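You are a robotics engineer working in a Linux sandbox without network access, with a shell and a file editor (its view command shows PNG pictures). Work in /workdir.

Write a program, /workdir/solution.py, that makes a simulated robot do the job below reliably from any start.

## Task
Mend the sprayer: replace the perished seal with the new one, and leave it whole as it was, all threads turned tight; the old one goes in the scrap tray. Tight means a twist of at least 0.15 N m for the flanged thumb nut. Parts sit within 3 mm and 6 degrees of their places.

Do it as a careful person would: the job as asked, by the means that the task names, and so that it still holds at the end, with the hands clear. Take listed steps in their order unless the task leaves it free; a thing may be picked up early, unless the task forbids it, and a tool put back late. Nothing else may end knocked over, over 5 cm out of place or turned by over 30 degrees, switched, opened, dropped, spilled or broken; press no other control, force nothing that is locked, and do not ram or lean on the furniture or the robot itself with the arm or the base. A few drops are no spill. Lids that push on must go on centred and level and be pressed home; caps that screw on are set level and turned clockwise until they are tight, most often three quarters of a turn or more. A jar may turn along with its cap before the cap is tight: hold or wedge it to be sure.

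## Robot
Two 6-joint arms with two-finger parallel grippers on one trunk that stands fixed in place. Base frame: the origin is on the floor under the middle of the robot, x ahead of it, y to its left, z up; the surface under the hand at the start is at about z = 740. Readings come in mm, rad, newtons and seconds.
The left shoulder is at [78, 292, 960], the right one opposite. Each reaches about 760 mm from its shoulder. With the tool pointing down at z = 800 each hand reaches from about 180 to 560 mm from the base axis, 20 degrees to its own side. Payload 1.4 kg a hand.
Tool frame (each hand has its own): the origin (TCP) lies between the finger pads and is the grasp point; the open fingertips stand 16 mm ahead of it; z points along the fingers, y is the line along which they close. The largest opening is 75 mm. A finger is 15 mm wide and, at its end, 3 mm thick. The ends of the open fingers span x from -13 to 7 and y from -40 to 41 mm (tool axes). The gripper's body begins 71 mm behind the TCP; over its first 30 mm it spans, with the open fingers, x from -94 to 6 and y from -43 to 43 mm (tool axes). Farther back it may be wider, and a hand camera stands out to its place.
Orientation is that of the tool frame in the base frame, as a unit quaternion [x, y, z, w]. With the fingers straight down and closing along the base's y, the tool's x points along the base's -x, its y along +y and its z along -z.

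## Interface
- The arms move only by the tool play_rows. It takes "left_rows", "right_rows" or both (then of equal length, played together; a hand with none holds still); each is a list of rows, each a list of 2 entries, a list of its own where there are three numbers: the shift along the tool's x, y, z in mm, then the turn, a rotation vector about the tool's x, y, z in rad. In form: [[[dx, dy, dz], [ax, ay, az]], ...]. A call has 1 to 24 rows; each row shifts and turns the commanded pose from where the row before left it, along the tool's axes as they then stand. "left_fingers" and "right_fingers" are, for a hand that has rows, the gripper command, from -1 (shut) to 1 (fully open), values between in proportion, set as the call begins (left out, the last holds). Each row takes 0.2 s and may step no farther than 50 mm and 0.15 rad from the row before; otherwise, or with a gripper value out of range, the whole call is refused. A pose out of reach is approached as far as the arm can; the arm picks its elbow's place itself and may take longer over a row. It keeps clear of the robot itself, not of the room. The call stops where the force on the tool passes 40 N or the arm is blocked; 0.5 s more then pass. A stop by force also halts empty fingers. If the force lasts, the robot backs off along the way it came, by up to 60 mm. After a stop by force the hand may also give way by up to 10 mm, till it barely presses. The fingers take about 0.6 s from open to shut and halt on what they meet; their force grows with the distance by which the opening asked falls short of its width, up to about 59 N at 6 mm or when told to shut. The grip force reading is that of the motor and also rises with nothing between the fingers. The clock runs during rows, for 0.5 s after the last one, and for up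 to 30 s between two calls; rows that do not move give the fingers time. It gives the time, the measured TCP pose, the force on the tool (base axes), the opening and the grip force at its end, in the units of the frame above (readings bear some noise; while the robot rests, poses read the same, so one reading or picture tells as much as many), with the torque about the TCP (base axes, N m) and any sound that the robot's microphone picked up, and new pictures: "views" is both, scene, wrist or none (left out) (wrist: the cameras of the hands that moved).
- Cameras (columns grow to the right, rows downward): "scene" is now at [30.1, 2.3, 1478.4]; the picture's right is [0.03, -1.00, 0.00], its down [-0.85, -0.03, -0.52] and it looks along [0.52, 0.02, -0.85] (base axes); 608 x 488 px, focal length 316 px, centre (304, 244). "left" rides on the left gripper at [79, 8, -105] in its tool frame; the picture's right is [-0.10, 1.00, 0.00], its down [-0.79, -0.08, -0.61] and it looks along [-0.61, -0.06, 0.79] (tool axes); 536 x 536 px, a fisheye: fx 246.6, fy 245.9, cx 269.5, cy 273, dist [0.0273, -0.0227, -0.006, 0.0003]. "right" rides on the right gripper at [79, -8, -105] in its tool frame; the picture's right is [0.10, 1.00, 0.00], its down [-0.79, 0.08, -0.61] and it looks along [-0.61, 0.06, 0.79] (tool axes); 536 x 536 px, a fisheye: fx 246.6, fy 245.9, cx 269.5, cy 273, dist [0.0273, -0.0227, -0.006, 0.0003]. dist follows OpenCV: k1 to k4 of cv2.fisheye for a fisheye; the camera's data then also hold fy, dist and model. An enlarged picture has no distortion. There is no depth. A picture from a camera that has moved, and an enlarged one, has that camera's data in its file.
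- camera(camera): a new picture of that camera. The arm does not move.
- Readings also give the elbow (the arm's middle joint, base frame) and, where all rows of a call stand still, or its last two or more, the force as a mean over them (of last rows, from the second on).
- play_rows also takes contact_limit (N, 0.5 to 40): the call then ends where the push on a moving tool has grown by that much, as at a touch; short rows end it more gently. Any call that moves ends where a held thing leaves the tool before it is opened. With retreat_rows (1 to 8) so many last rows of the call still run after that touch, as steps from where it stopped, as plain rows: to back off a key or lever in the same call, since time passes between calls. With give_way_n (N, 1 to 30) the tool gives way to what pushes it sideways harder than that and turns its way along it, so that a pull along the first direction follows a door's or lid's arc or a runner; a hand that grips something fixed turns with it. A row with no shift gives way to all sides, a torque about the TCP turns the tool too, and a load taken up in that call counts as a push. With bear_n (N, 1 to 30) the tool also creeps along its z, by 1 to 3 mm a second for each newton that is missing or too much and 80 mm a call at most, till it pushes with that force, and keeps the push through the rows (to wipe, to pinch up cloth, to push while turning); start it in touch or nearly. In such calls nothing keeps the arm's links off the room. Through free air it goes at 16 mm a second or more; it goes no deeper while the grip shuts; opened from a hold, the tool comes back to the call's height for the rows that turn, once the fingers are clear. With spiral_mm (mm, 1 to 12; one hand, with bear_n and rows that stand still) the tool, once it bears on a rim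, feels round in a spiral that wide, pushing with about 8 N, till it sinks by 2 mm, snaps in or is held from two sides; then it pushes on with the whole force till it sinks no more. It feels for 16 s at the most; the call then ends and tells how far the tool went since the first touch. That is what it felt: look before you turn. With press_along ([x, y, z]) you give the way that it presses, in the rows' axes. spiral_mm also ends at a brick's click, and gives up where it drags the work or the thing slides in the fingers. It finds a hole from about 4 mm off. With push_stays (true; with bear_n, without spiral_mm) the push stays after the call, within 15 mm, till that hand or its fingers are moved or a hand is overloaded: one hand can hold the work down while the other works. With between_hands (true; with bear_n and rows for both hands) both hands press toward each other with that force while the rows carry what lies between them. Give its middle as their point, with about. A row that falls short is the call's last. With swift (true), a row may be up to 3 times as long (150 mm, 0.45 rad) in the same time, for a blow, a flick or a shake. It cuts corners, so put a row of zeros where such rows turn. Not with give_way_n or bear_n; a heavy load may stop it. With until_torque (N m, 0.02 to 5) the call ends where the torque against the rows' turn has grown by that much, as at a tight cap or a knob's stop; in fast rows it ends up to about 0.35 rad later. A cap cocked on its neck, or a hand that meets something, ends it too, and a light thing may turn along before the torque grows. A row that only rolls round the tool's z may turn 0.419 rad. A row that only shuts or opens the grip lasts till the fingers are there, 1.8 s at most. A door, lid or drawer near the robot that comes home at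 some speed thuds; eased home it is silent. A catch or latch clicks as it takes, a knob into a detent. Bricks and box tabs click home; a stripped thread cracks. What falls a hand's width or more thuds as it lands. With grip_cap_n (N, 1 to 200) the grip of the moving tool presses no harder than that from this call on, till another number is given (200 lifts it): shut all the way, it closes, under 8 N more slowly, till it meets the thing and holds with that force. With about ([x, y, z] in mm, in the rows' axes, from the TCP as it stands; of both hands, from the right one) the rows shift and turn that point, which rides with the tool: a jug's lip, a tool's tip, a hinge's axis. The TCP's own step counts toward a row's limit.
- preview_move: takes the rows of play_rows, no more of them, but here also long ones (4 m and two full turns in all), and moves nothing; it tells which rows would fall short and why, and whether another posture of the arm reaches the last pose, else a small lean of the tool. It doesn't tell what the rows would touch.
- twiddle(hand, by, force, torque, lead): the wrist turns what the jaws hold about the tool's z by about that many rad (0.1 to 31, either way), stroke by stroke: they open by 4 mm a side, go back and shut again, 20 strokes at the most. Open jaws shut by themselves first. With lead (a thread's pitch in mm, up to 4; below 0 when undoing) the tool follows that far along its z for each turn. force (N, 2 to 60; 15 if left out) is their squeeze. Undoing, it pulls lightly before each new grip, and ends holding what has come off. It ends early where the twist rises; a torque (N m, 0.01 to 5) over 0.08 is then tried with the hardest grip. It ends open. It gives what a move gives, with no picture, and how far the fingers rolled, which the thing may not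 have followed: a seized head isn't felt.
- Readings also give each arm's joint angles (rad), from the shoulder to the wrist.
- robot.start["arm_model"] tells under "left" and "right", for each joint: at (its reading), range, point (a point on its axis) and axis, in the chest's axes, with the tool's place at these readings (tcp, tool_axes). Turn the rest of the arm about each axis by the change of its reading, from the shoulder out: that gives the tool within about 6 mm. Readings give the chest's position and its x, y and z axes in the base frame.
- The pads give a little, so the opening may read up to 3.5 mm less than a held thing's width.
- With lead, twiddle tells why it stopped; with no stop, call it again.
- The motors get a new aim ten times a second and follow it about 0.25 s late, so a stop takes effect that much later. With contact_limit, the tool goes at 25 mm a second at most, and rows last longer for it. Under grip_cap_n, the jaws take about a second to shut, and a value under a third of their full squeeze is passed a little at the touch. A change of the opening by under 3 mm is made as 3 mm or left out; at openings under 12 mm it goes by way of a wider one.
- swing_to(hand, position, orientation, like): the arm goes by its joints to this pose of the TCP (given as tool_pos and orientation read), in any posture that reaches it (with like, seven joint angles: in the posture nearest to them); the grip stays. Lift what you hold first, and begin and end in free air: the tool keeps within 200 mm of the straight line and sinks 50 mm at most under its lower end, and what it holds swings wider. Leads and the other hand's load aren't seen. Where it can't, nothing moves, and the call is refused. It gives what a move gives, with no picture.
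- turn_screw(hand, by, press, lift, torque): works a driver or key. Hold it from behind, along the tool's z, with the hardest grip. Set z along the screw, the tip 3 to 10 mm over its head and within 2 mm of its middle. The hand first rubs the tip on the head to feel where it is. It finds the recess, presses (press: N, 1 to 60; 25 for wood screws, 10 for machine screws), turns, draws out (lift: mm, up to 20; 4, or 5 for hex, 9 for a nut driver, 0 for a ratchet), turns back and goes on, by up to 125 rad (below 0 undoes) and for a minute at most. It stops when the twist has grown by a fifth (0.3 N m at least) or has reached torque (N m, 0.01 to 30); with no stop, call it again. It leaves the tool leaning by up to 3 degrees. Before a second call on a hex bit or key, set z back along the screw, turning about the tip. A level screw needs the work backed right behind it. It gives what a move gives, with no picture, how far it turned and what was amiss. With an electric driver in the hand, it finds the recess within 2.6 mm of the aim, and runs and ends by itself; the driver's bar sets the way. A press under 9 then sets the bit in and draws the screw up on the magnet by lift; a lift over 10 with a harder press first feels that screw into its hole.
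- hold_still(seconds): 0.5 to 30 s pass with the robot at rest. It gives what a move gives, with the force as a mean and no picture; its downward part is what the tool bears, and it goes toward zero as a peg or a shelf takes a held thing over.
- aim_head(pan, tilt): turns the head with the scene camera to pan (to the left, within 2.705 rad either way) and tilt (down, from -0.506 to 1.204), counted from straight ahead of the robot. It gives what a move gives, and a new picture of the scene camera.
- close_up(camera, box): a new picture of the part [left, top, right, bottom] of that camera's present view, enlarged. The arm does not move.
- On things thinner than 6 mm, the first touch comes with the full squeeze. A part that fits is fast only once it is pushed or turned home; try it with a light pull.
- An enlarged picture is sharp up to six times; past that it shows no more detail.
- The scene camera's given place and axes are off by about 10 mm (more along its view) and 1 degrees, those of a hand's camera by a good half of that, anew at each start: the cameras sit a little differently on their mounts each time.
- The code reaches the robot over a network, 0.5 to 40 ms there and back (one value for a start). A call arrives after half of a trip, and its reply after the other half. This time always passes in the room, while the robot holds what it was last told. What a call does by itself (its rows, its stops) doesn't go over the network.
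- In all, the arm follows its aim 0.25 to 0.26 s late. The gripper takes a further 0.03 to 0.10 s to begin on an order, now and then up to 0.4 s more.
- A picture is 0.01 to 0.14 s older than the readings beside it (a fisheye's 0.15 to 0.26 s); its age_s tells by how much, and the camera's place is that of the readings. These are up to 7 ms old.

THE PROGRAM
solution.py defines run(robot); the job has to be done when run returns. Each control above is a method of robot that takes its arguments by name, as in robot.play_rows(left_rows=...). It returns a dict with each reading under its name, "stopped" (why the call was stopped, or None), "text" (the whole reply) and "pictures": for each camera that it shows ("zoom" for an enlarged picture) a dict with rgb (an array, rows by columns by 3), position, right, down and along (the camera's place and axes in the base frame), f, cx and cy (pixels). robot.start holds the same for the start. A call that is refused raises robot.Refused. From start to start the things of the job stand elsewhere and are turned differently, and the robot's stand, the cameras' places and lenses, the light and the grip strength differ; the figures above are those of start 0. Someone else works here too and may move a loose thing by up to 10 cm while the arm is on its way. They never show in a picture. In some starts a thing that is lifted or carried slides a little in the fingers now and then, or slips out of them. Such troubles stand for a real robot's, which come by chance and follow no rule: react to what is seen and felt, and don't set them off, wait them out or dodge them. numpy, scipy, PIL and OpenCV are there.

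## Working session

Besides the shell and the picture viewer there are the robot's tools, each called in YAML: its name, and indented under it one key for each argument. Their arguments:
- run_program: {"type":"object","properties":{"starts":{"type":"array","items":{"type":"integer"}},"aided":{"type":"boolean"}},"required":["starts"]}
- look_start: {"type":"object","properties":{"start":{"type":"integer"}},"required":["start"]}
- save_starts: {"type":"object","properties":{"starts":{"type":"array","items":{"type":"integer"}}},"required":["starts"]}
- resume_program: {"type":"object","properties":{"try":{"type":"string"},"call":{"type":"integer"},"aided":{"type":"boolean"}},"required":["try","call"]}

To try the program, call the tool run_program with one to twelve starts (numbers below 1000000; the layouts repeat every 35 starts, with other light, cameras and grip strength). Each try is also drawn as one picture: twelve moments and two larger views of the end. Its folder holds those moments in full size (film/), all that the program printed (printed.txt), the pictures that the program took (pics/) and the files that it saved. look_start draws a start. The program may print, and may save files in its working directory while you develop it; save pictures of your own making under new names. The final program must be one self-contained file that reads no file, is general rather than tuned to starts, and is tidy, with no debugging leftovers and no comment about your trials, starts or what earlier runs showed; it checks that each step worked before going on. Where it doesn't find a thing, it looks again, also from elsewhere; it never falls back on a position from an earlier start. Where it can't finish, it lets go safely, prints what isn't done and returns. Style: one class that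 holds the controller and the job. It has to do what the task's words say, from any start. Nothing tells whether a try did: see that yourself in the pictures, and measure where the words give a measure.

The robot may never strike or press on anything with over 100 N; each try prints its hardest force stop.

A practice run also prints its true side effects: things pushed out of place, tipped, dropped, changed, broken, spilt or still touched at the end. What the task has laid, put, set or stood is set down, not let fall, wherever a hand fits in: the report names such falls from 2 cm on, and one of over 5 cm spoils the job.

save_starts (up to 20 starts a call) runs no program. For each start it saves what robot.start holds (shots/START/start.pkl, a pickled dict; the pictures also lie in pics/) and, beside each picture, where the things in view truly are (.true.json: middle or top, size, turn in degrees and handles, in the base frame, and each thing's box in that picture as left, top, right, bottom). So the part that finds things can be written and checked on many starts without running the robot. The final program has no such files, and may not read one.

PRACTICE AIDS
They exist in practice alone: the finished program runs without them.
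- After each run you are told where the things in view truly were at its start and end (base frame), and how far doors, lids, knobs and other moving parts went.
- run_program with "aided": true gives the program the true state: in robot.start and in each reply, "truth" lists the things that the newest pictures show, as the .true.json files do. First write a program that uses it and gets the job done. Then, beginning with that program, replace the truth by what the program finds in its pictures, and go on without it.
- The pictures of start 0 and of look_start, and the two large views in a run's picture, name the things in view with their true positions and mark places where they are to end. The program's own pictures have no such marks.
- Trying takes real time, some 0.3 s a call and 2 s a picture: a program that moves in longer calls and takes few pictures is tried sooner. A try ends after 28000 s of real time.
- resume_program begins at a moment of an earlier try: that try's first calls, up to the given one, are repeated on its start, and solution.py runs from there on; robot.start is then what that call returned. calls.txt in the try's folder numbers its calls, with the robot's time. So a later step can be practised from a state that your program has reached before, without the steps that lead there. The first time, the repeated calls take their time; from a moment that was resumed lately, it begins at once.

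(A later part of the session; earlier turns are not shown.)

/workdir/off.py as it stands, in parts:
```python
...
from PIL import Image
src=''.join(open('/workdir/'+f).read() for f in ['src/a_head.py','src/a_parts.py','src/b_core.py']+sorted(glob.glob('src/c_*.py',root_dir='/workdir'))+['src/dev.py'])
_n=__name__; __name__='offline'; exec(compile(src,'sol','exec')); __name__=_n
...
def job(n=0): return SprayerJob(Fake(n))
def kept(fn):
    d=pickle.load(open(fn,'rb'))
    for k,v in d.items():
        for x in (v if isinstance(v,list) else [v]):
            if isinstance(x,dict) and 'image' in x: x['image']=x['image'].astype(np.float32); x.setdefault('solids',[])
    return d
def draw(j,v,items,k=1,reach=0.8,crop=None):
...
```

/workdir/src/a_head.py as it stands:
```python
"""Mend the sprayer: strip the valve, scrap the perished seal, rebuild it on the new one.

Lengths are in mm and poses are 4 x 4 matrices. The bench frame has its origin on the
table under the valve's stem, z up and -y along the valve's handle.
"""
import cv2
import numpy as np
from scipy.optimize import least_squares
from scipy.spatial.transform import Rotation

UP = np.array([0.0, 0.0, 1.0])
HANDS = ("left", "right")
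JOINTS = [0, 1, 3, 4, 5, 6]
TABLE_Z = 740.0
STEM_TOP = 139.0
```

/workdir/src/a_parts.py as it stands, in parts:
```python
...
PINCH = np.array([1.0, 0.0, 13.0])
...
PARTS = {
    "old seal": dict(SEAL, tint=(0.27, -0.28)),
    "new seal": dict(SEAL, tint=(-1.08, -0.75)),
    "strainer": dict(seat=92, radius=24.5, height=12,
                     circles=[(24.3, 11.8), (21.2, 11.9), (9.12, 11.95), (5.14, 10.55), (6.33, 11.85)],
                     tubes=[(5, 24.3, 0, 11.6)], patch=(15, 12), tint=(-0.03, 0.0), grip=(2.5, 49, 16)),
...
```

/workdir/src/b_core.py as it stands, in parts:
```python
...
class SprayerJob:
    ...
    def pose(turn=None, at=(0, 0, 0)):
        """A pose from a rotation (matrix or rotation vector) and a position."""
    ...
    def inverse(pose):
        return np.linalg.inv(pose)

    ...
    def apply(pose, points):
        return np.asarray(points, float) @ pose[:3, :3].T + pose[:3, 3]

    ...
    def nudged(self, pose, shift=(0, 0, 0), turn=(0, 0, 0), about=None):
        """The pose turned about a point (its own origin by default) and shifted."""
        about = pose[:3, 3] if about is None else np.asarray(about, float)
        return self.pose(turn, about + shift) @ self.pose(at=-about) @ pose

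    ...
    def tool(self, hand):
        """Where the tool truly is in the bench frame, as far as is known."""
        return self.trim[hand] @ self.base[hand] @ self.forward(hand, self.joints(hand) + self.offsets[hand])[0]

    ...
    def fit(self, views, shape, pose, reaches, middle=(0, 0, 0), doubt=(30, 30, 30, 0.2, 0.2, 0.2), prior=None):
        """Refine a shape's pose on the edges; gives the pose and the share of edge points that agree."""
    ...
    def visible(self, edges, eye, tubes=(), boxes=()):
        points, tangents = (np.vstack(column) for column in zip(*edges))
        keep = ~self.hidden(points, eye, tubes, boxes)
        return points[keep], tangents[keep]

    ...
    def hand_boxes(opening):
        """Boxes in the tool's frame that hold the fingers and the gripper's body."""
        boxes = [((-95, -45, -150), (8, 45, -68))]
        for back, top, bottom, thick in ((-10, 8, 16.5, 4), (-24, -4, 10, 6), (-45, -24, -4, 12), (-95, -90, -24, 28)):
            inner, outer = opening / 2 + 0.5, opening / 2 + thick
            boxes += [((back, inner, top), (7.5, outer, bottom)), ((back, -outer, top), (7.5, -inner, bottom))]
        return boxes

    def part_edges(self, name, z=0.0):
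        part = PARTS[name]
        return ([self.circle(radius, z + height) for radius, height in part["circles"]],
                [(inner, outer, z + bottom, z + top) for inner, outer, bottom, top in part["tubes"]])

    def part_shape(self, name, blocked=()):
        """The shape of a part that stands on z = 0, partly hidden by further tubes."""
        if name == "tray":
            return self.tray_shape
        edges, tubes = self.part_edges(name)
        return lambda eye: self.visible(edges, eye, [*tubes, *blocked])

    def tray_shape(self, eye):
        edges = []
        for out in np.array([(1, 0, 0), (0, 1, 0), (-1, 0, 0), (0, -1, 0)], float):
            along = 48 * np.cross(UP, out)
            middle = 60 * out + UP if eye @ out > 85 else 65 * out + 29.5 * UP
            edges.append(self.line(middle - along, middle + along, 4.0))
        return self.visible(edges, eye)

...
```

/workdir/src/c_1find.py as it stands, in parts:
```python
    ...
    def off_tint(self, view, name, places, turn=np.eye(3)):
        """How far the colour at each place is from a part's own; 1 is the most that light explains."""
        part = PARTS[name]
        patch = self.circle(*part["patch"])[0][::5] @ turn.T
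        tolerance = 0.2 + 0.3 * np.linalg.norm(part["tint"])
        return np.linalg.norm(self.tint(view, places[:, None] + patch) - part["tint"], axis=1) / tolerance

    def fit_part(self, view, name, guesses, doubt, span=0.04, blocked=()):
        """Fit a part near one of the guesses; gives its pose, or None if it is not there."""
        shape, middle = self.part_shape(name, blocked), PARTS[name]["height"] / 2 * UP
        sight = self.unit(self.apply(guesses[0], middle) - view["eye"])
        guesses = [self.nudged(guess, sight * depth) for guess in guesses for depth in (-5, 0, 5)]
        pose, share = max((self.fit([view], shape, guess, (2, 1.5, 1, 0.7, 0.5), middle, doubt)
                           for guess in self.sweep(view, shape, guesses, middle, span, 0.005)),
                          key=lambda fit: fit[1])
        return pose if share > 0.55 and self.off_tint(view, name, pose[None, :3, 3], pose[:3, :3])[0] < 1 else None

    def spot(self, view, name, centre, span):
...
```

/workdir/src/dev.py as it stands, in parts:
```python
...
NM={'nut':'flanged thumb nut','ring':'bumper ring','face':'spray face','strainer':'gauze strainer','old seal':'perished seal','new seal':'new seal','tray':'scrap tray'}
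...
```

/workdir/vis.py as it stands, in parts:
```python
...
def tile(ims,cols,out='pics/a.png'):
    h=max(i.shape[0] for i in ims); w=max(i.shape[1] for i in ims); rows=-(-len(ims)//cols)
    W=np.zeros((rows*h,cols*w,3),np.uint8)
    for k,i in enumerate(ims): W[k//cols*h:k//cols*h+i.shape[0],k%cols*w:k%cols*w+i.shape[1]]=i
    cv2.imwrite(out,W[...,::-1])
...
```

View /workdir/pics/a.png

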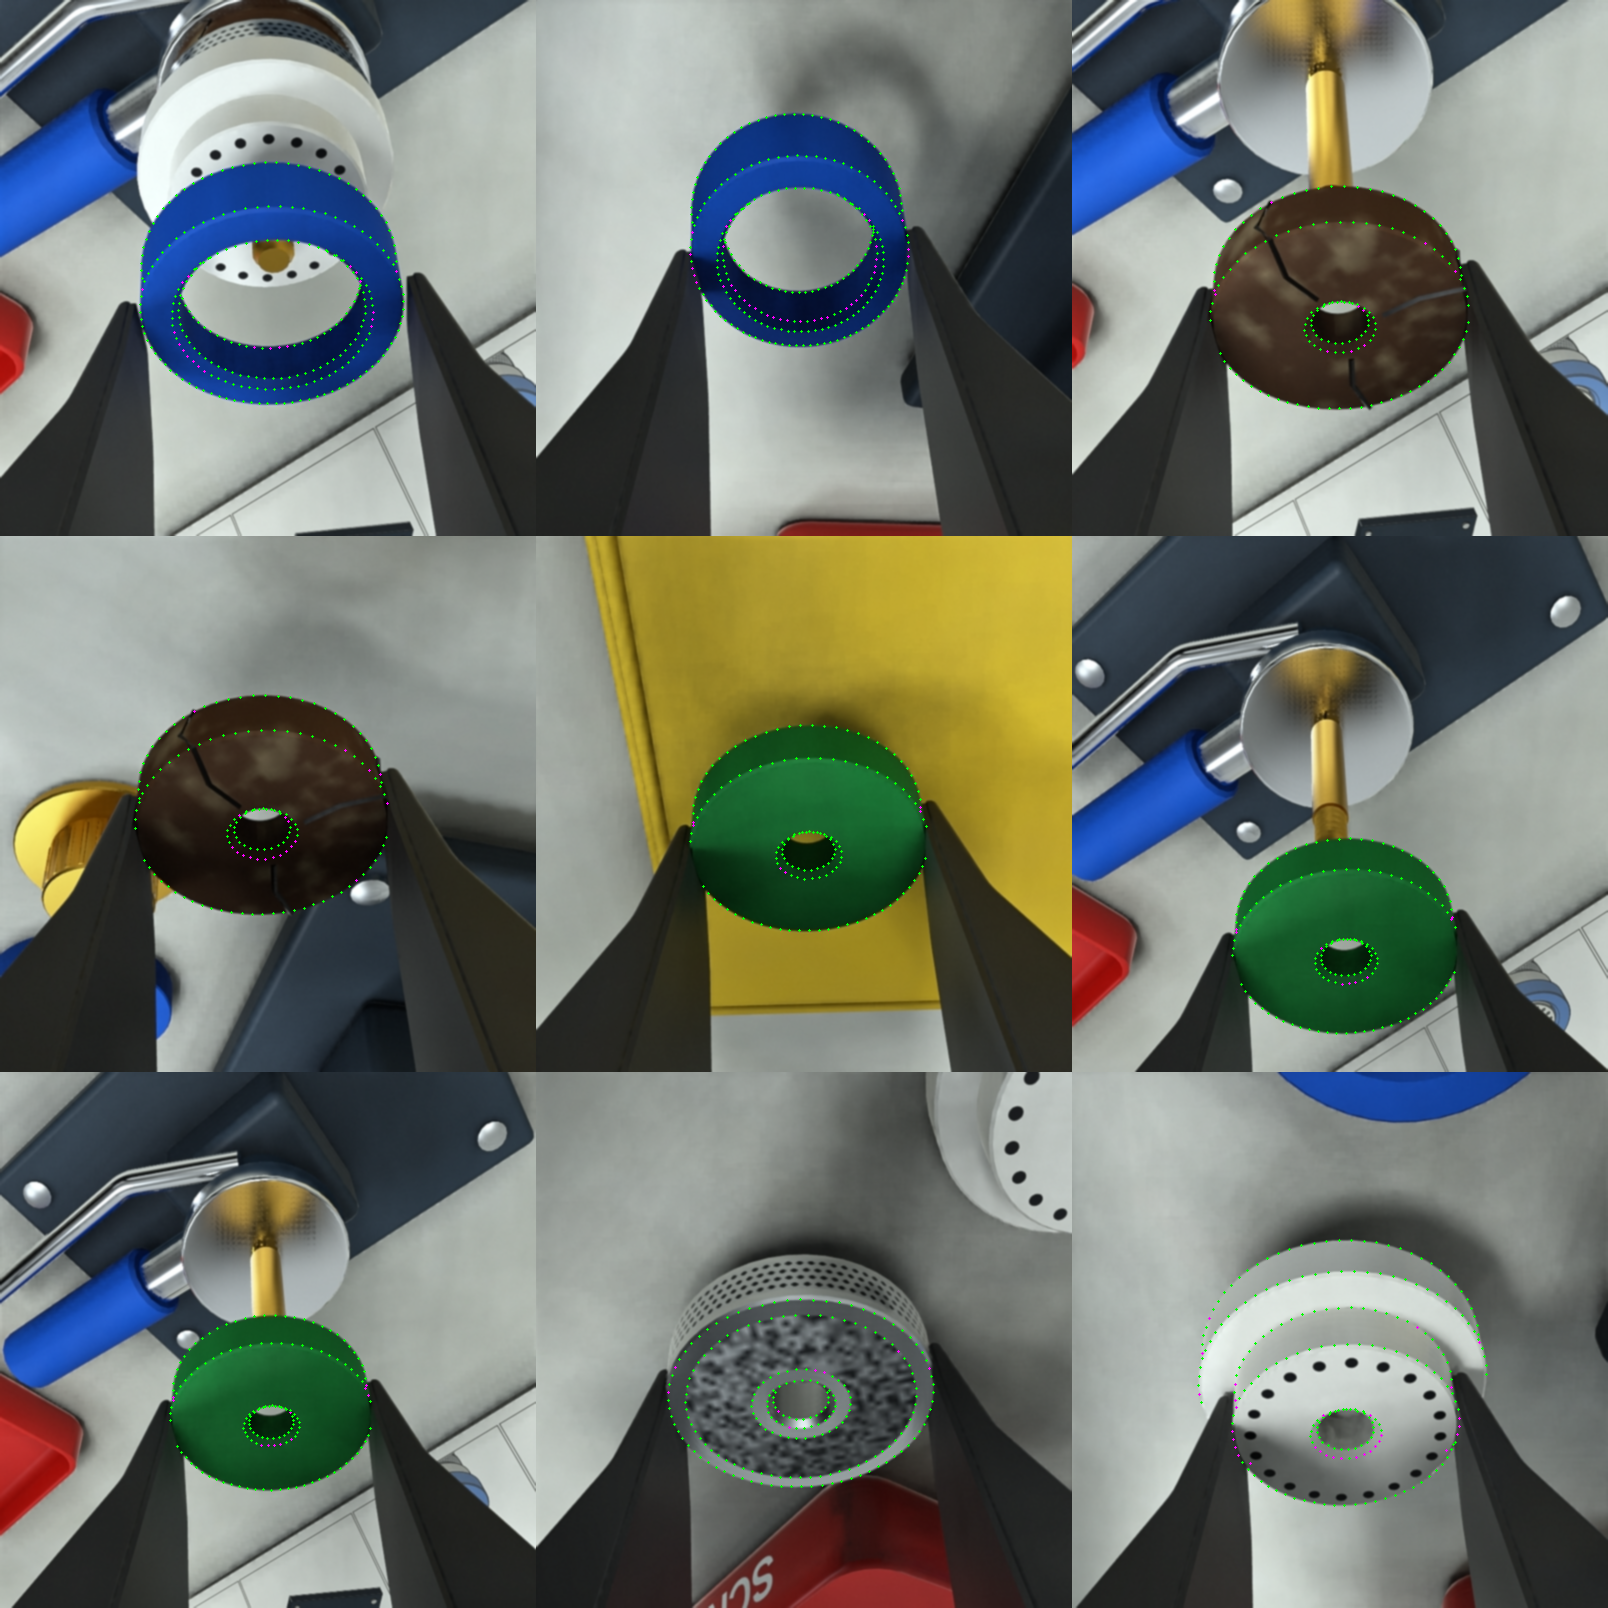

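```bash
cd /workdir; python3 - <<'E'
s=open('src/b_core.py').read()
old=s[s.index('    def part_shape(self'):s.index('    def tray_shape')]
new='''    def part_shape(self, name, blocked=(), squash=1.0):
        """The shape of a part that stands on z = 0, squashed along y and partly hidden by further tubes."""
        if name == "tray":
            return self.tray_shape
        edges, tubes = self.part_edges(name)
        scale = np.array([1, squash, 1])
        return lambda eye: [column * scale for column in self.visible(edges, eye / scale, [*tubes, *blocked])]

'''
s=s.replace(old,new); open('src/b_core.py','w').write(s)
s=open('src/c_1find.py').read()
s=s.replace('span=0.04, blocked=()):','span=0.04, **form):').replace('self.part_shape(name, blocked), PARTS','self.part_shape(name, **form), PARTS')
open('src/c_1find.py','w').write(s)
E
cat > t27.py <<'E'
from off import *
j=job(14); ims=[]
for fn,name,w in (('012_start14/k/0179_nut_held','nut',27),('012_start14/k/0213_ring_held','ring',45.2),('012_start14/k/0243_face_held','face',39),('012_start14/k/0272_strainer_held','strainer',48),('012_start14/k/0302_old seal_held','old seal',43.2),('013_start14/k/0342_obs','new seal',43),('013_start14/k/0350_obs','new seal',43)):
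    d=kept(f'runs/{fn}.pkl'); vs=d['views']; tool=d['tool']; j.stack=d['stack'] 
    for v in vs: v['solids']=[(j.inverse(v['pose'])@tool,(),j.hand_boxes(w))]
    v=vs[1]; az=np.arctan2(-tool[0,1],tool[1,1]); g=j.pose(az*UP,j.apply(tool,PINCH)-(PARTS[name]['grip'][0]+3.8)*UP)
    t=d['truth'][NM[name]]; true=np.array(t['centre'])-[365,111,740+PARTS[name]['height']/2]
    for give in ((0.8,1.3) if 'seal' in name or name=='ring' else (99,)):
        T=j.fit_part(v,name,[j.nudged(g,turn=tool[:3,1]*t) for t in (0,.17,-.17)],(10,10,10,.1,.1,.01),.06,squash=min(1,(w+give)/PARTS[name]['grip'][1]))
        for x in vs: x['solids']=x['solids'][:1]+[(j.inverse(x['pose'])@T,[(-1,o+1,b-1,tp+1) for _,o,b,tp in PARTS[name]['tubes']],())]
        S,q=j.fit(vs,j.stand_shape,np.eye(4),(3,2,1.2,.8,.6),70*UP); E=j.inverse(S)@T; e=j.apply(E,(0,0,PARTS[name]['height']/2))-PARTS[name]['height']/2*UP-true; dd=np.array([np.cos(az),np.sin(az),0])
        print(fn[-18:],give,'q%.2f'%q,'inhand',(j.inverse(tool)@T)[:3,3],'err fwd/side/z',np.array([e@dd,e@np.cross(UP,dd),e[2]]),'tilt',np.degrees(E[:2,2]),'standtilt',np.degrees(S[:2,2]))
        for x in vs: x['solids']=x['solids'][:1]
    if name in('face','new seal'): ims+=[draw(j,x,[(j.stand_shape,S)],1,.6) for x in vs]
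tile(ims,3)
E
python3 t27.py
```

```text
14/k/0179_nut_held 99 q0.88 inhand [-2.16  0.03 25.28] err fwd/side/z [ 0.42  0.41 -0.15] tilt [ 0.8  -1.46] standtilt [-0.03  0.  ]Traceback (most recent call last):
  File "/workdir/t27.py", line 10, in <module>
    for x in vs: x['solids']=x['solids'][:1]+[(j.inverse(x['pose'])@T,[(-1,o+1,b-1,tp+1) for _,o,b,tp in PARTS[name]['tubes']],())]
                                               ~~~~~~~~~~~~~~~~~~~~^~
ValueError: matmul: Input operand 1 does not have enough dimensions (has 0, gufunc core with signature (n?,k),(k,m?)->(n?,m?) requires 1)
```

View /workdir/pics/a.png

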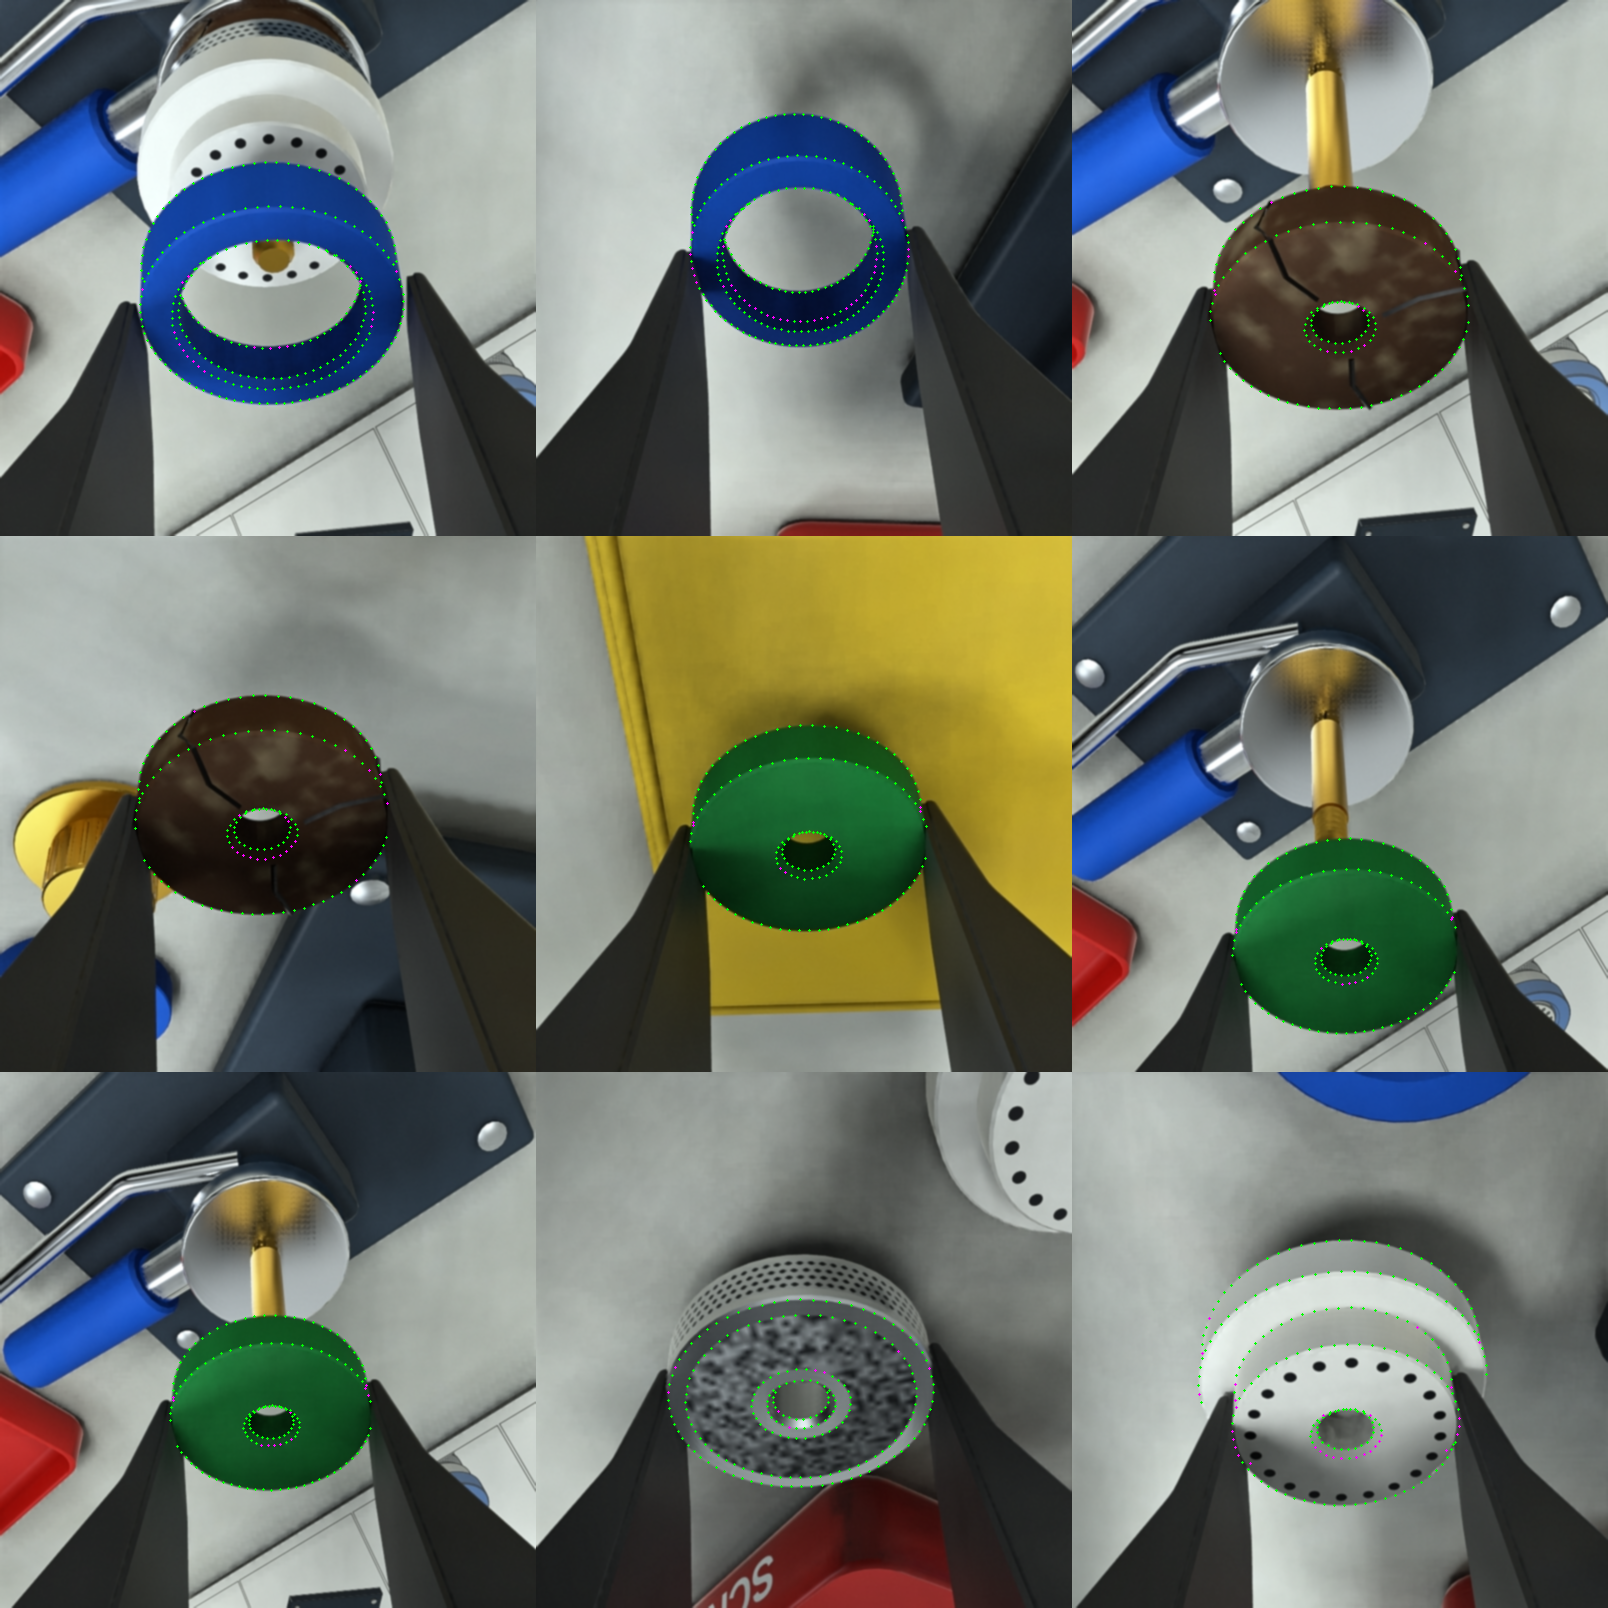

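```bash
cd /workdir; python3 - <<'E'
s=open('src/c_1find.py').read()
s=s.replace('span=0.04, **form):','span=0.04, blocked=(), squash=1.0):').replace('self.part_shape(name, **form), PARTS','self.part_shape(name, blocked, squash), PARTS')
s=s.replace('''        return pose if share > 0.55 and self.off_tint(view, name, pose[None, :3, 3], pose[:3, :3])[0] < 1 else None
''','''        off_tint = self.off_tint(view, name, pose[None, :3, 3], pose[:3, :3] * (1, squash, 1))[0]
        return pose if share > 0.6 and off_tint < 1 else None
''')
open('src/c_1find.py','w').write(s)
E
python3 t27.py
```

```text
14/k/0179_nut_held 99 q0.88 inhand [-2.16  0.03 25.28] err fwd/side/z [ 0.42  0.41 -0.15] tilt [ 0.8  -1.46] standtilt [-0.03  0.  ]
4/k/0213_ring_held 0.8 q0.82 inhand [ 2.78  0.02 21.76] err fwd/side/z [ 0.04  0.12 -1.34] tilt [ 9.08 -5.07] standtilt [-0.53 -0.33]
4/k/0213_ring_held 1.3 q0.82 inhand [ 1.97 -0.02 22.96] err fwd/side/z [ 1.    0.06 -2.37] tilt [ 8.74 -4.9 ] standtilt [-0.53 -0.34]
4/k/0243_face_held 99 q0.79 inhand [ 2.65 -0.23 27.54] err fwd/side/z [-0.56  0.39 -1.14] tilt [ 0.09 -0.23] standtilt [-0.18  0.19]
0272_strainer_held 99 q0.78 inhand [-1.76 -0.33 17.55] err fwd/side/z [ 1.73 -1.51 -1.11] tilt [-0.26 -0.58] standtilt [-0.05  0.59]
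0302_old seal_held 0.8 q0.94 inhand [ 1.21 -0.05 18.57] err fwd/side/z [ 1.45  0.26 -0.25] tilt [ 0.09 -0.11] standtilt [-0.55  0.36]
0302_old seal_held 1.3 q0.94 inhand [ 0.5  -0.09 19.55] err fwd/side/z [ 2.29  0.22 -1.09] tilt [-0.26  0.11] standtilt [-0.55  0.36]
start14/k/0342_obs 0.8 q0.90 inhand [ 2.46  0.23 18.33] err fwd/side/z [1.03 0.15 0.37] tilt [ 1.37 -1.01] standtilt [-0.52  0.19]
start14/k/0342_obs 1.3 q0.91 inhand [ 1.64  0.19 19.46] err fwd/side/z [ 1.95  0.1  -0.56] tilt [ 0.91 -0.84] standtilt [-0.52  0.21]
start14/k/0350_obs 0.8 q0.93 inhand [ 2.65  0.21 18.48] err fwd/side/z [1.25 0.09 0.47] tilt [ 1.45 -0.99] standtilt [-0.78  0.33]
start14/k/0350_obs 1.3 q0.94 inhand [ 1.86  0.15 19.57] err fwd/side/z [ 2.17  0.02 -0.48] tilt [ 1.03 -0.79] standtilt [-0.78  0.34]
```

```bash
cd /workdir && ls && cat b.sh && wc -l src/* && cat src/a_head.py src/a_parts.py
```

```text
__pycache__
b.sh
base.py
cal1.py
e1.py
e2.py
e3.py
e4.py
e5.py
e6.py
e7.py
e8.py
e9.py
fing.py
items.pkl
kin.py
mont.py
off.py
pics
runs
shots
solution.py
src
start0
summ.py
t.py
t20.py
t21.py
t22.py
t23.py
t24.py
t25.py
t26.py
t27.py
vis.py
#!/bin/bash
cd /workdir; cat src/a_head.py src/a_parts.py src/b_core.py $(ls src/c_*.py 2>/dev/null) src/dev.py $1 > solution.py; python3 -m py_compile solution.py
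   16 src/a_head.py
   35 src/a_parts.py
  545 src/b_core.py
   66 src/c_1find.py
  102 src/c_2hand.py
   43 src/c_3steps.py
   55 src/dev.py
  862 total
"""Mend the sprayer: strip the valve, scrap the perished seal, rebuild it on the new one.

Lengths are in mm and poses are 4 x 4 matrices. The bench frame has its origin on the
table under the valve's stem, z up and -y along the valve's handle.
"""
import cv2
import numpy as np
from scipy.optimize import least_squares
from scipy.spatial.transform import Rotation

UP = np.array([0.0, 0.0, 1.0])
HANDS = ("left", "right")
JOINTS = [0, 1, 3, 4, 5, 6]
TABLE_Z = 740.0
STEM_TOP = 139.0


PLATE = (55.0, 85.1)
FINGER_OUTLINE = (
    ([(7, 39.0, 12.6), (7, 39.73, 10.22), (7, 40.84, 4.12), (7, 42.37, -4.32), (7, 43.81, -11.98)], 2.0),
    ([(7, 38.0, 13.4), (7, 38.8, 13.4)], 0.2),
    ([(3.6, 37.5, 16.2), (-4.5, 37.5, 16.25)], 1.0),
    ([(-6.6, 37.5, 15.5), (-12.55, 37.5, 9.12), (-18.87, 37.5, 2.11), (-22.9, 37.5, -3.66)], 1.5),
)
PINCH = np.array([1.0, 0.0, 13.0])
RING_SQUEEZE = 2.0

# Heights count from a part's foot. seat: where the foot belongs on the stem. circles: edges, as
# (radius, height). tubes: the body, as (inner, outer, bottom, top). patch: a circle on which it
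# has its tint, log(red / green) and log(blue / green). grip: the fingertips' height, the width
# there and the squeeze.
SEAL = dict(seat=82, radius=22.5, height=10, circles=[(22.4, 9.55), (22.35, 0.2), (5.02, 8.85), (6.2, 10.1)],
            tubes=[(5, 22.4, 0, 9.5)], patch=(14, 10), grip=(2.5, 45, 14))
PARTS = {
    "old seal": dict(SEAL, tint=(0.27, -0.28)),
    "new seal": dict(SEAL, tint=(-1.08, -0.75)),
    "strainer": dict(seat=92, radius=24.5, height=12,
                     circles=[(24.3, 11.8), (21.2, 11.9), (9.12, 11.95), (5.14, 10.55), (6.33, 11.85)],
                     tubes=[(5, 24.3, 0, 11.6)], patch=(15, 12), tint=(-0.03, 0.0), grip=(2.5, 49, 16)),
    "face": dict(seat=104, radius=26.5, height=20,
                 circles=[(26.5, 9.25), (26.5, 0.25), (20, 19.74), (19.97, 10.2), (5.02, 19.02), (6.25, 20.2)],
                 tubes=[(5, 26.5, 0, 9.3), (5, 20, 9, 19.7)], patch=(11, 20), tint=(-0.01, -0.04), grip=(13, 40, 18)),
    "ring": dict(seat=114, radius=29, height=10,
                 circles=[(29, 9.3), (29, 0.22), (20.76, 8.3), (20.78, 1.03), (22.24, 9.91)],
                 tubes=[(20.8, 29, 0, 9.2)], patch=(25.5, 10), tint=(-0.95, 0.78), grip=(2.5, 58, None)),
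    "nut": dict(seat=124, radius=23.5, height=20, circles=[(23.5, 2.4), (13.8, 19.7), (4.3, 19.1), (5.24, 19.85)],
                tubes=[(4.3, 23.5, 0, 2.4), (4.3, 14, 1.5, 19.6)], patch=(10, 20), tint=(0.22, -1.07), grip=(7, 28, 25)),
    "tray": dict(radius=65, height=30, patch=(30, 4), tint=(1.5, -0.13)),
}
VALVE_TUBES = [(-1, 25, 62, 82), (-1, 15, 45, 63), (-1, 4.45, 81, 125), (-1, 3.4, 124, STEM_TOP)]
BARE_TINTS = {0.0: (0.0, -0.06), 8.0: (0.17, -1.33)}
```

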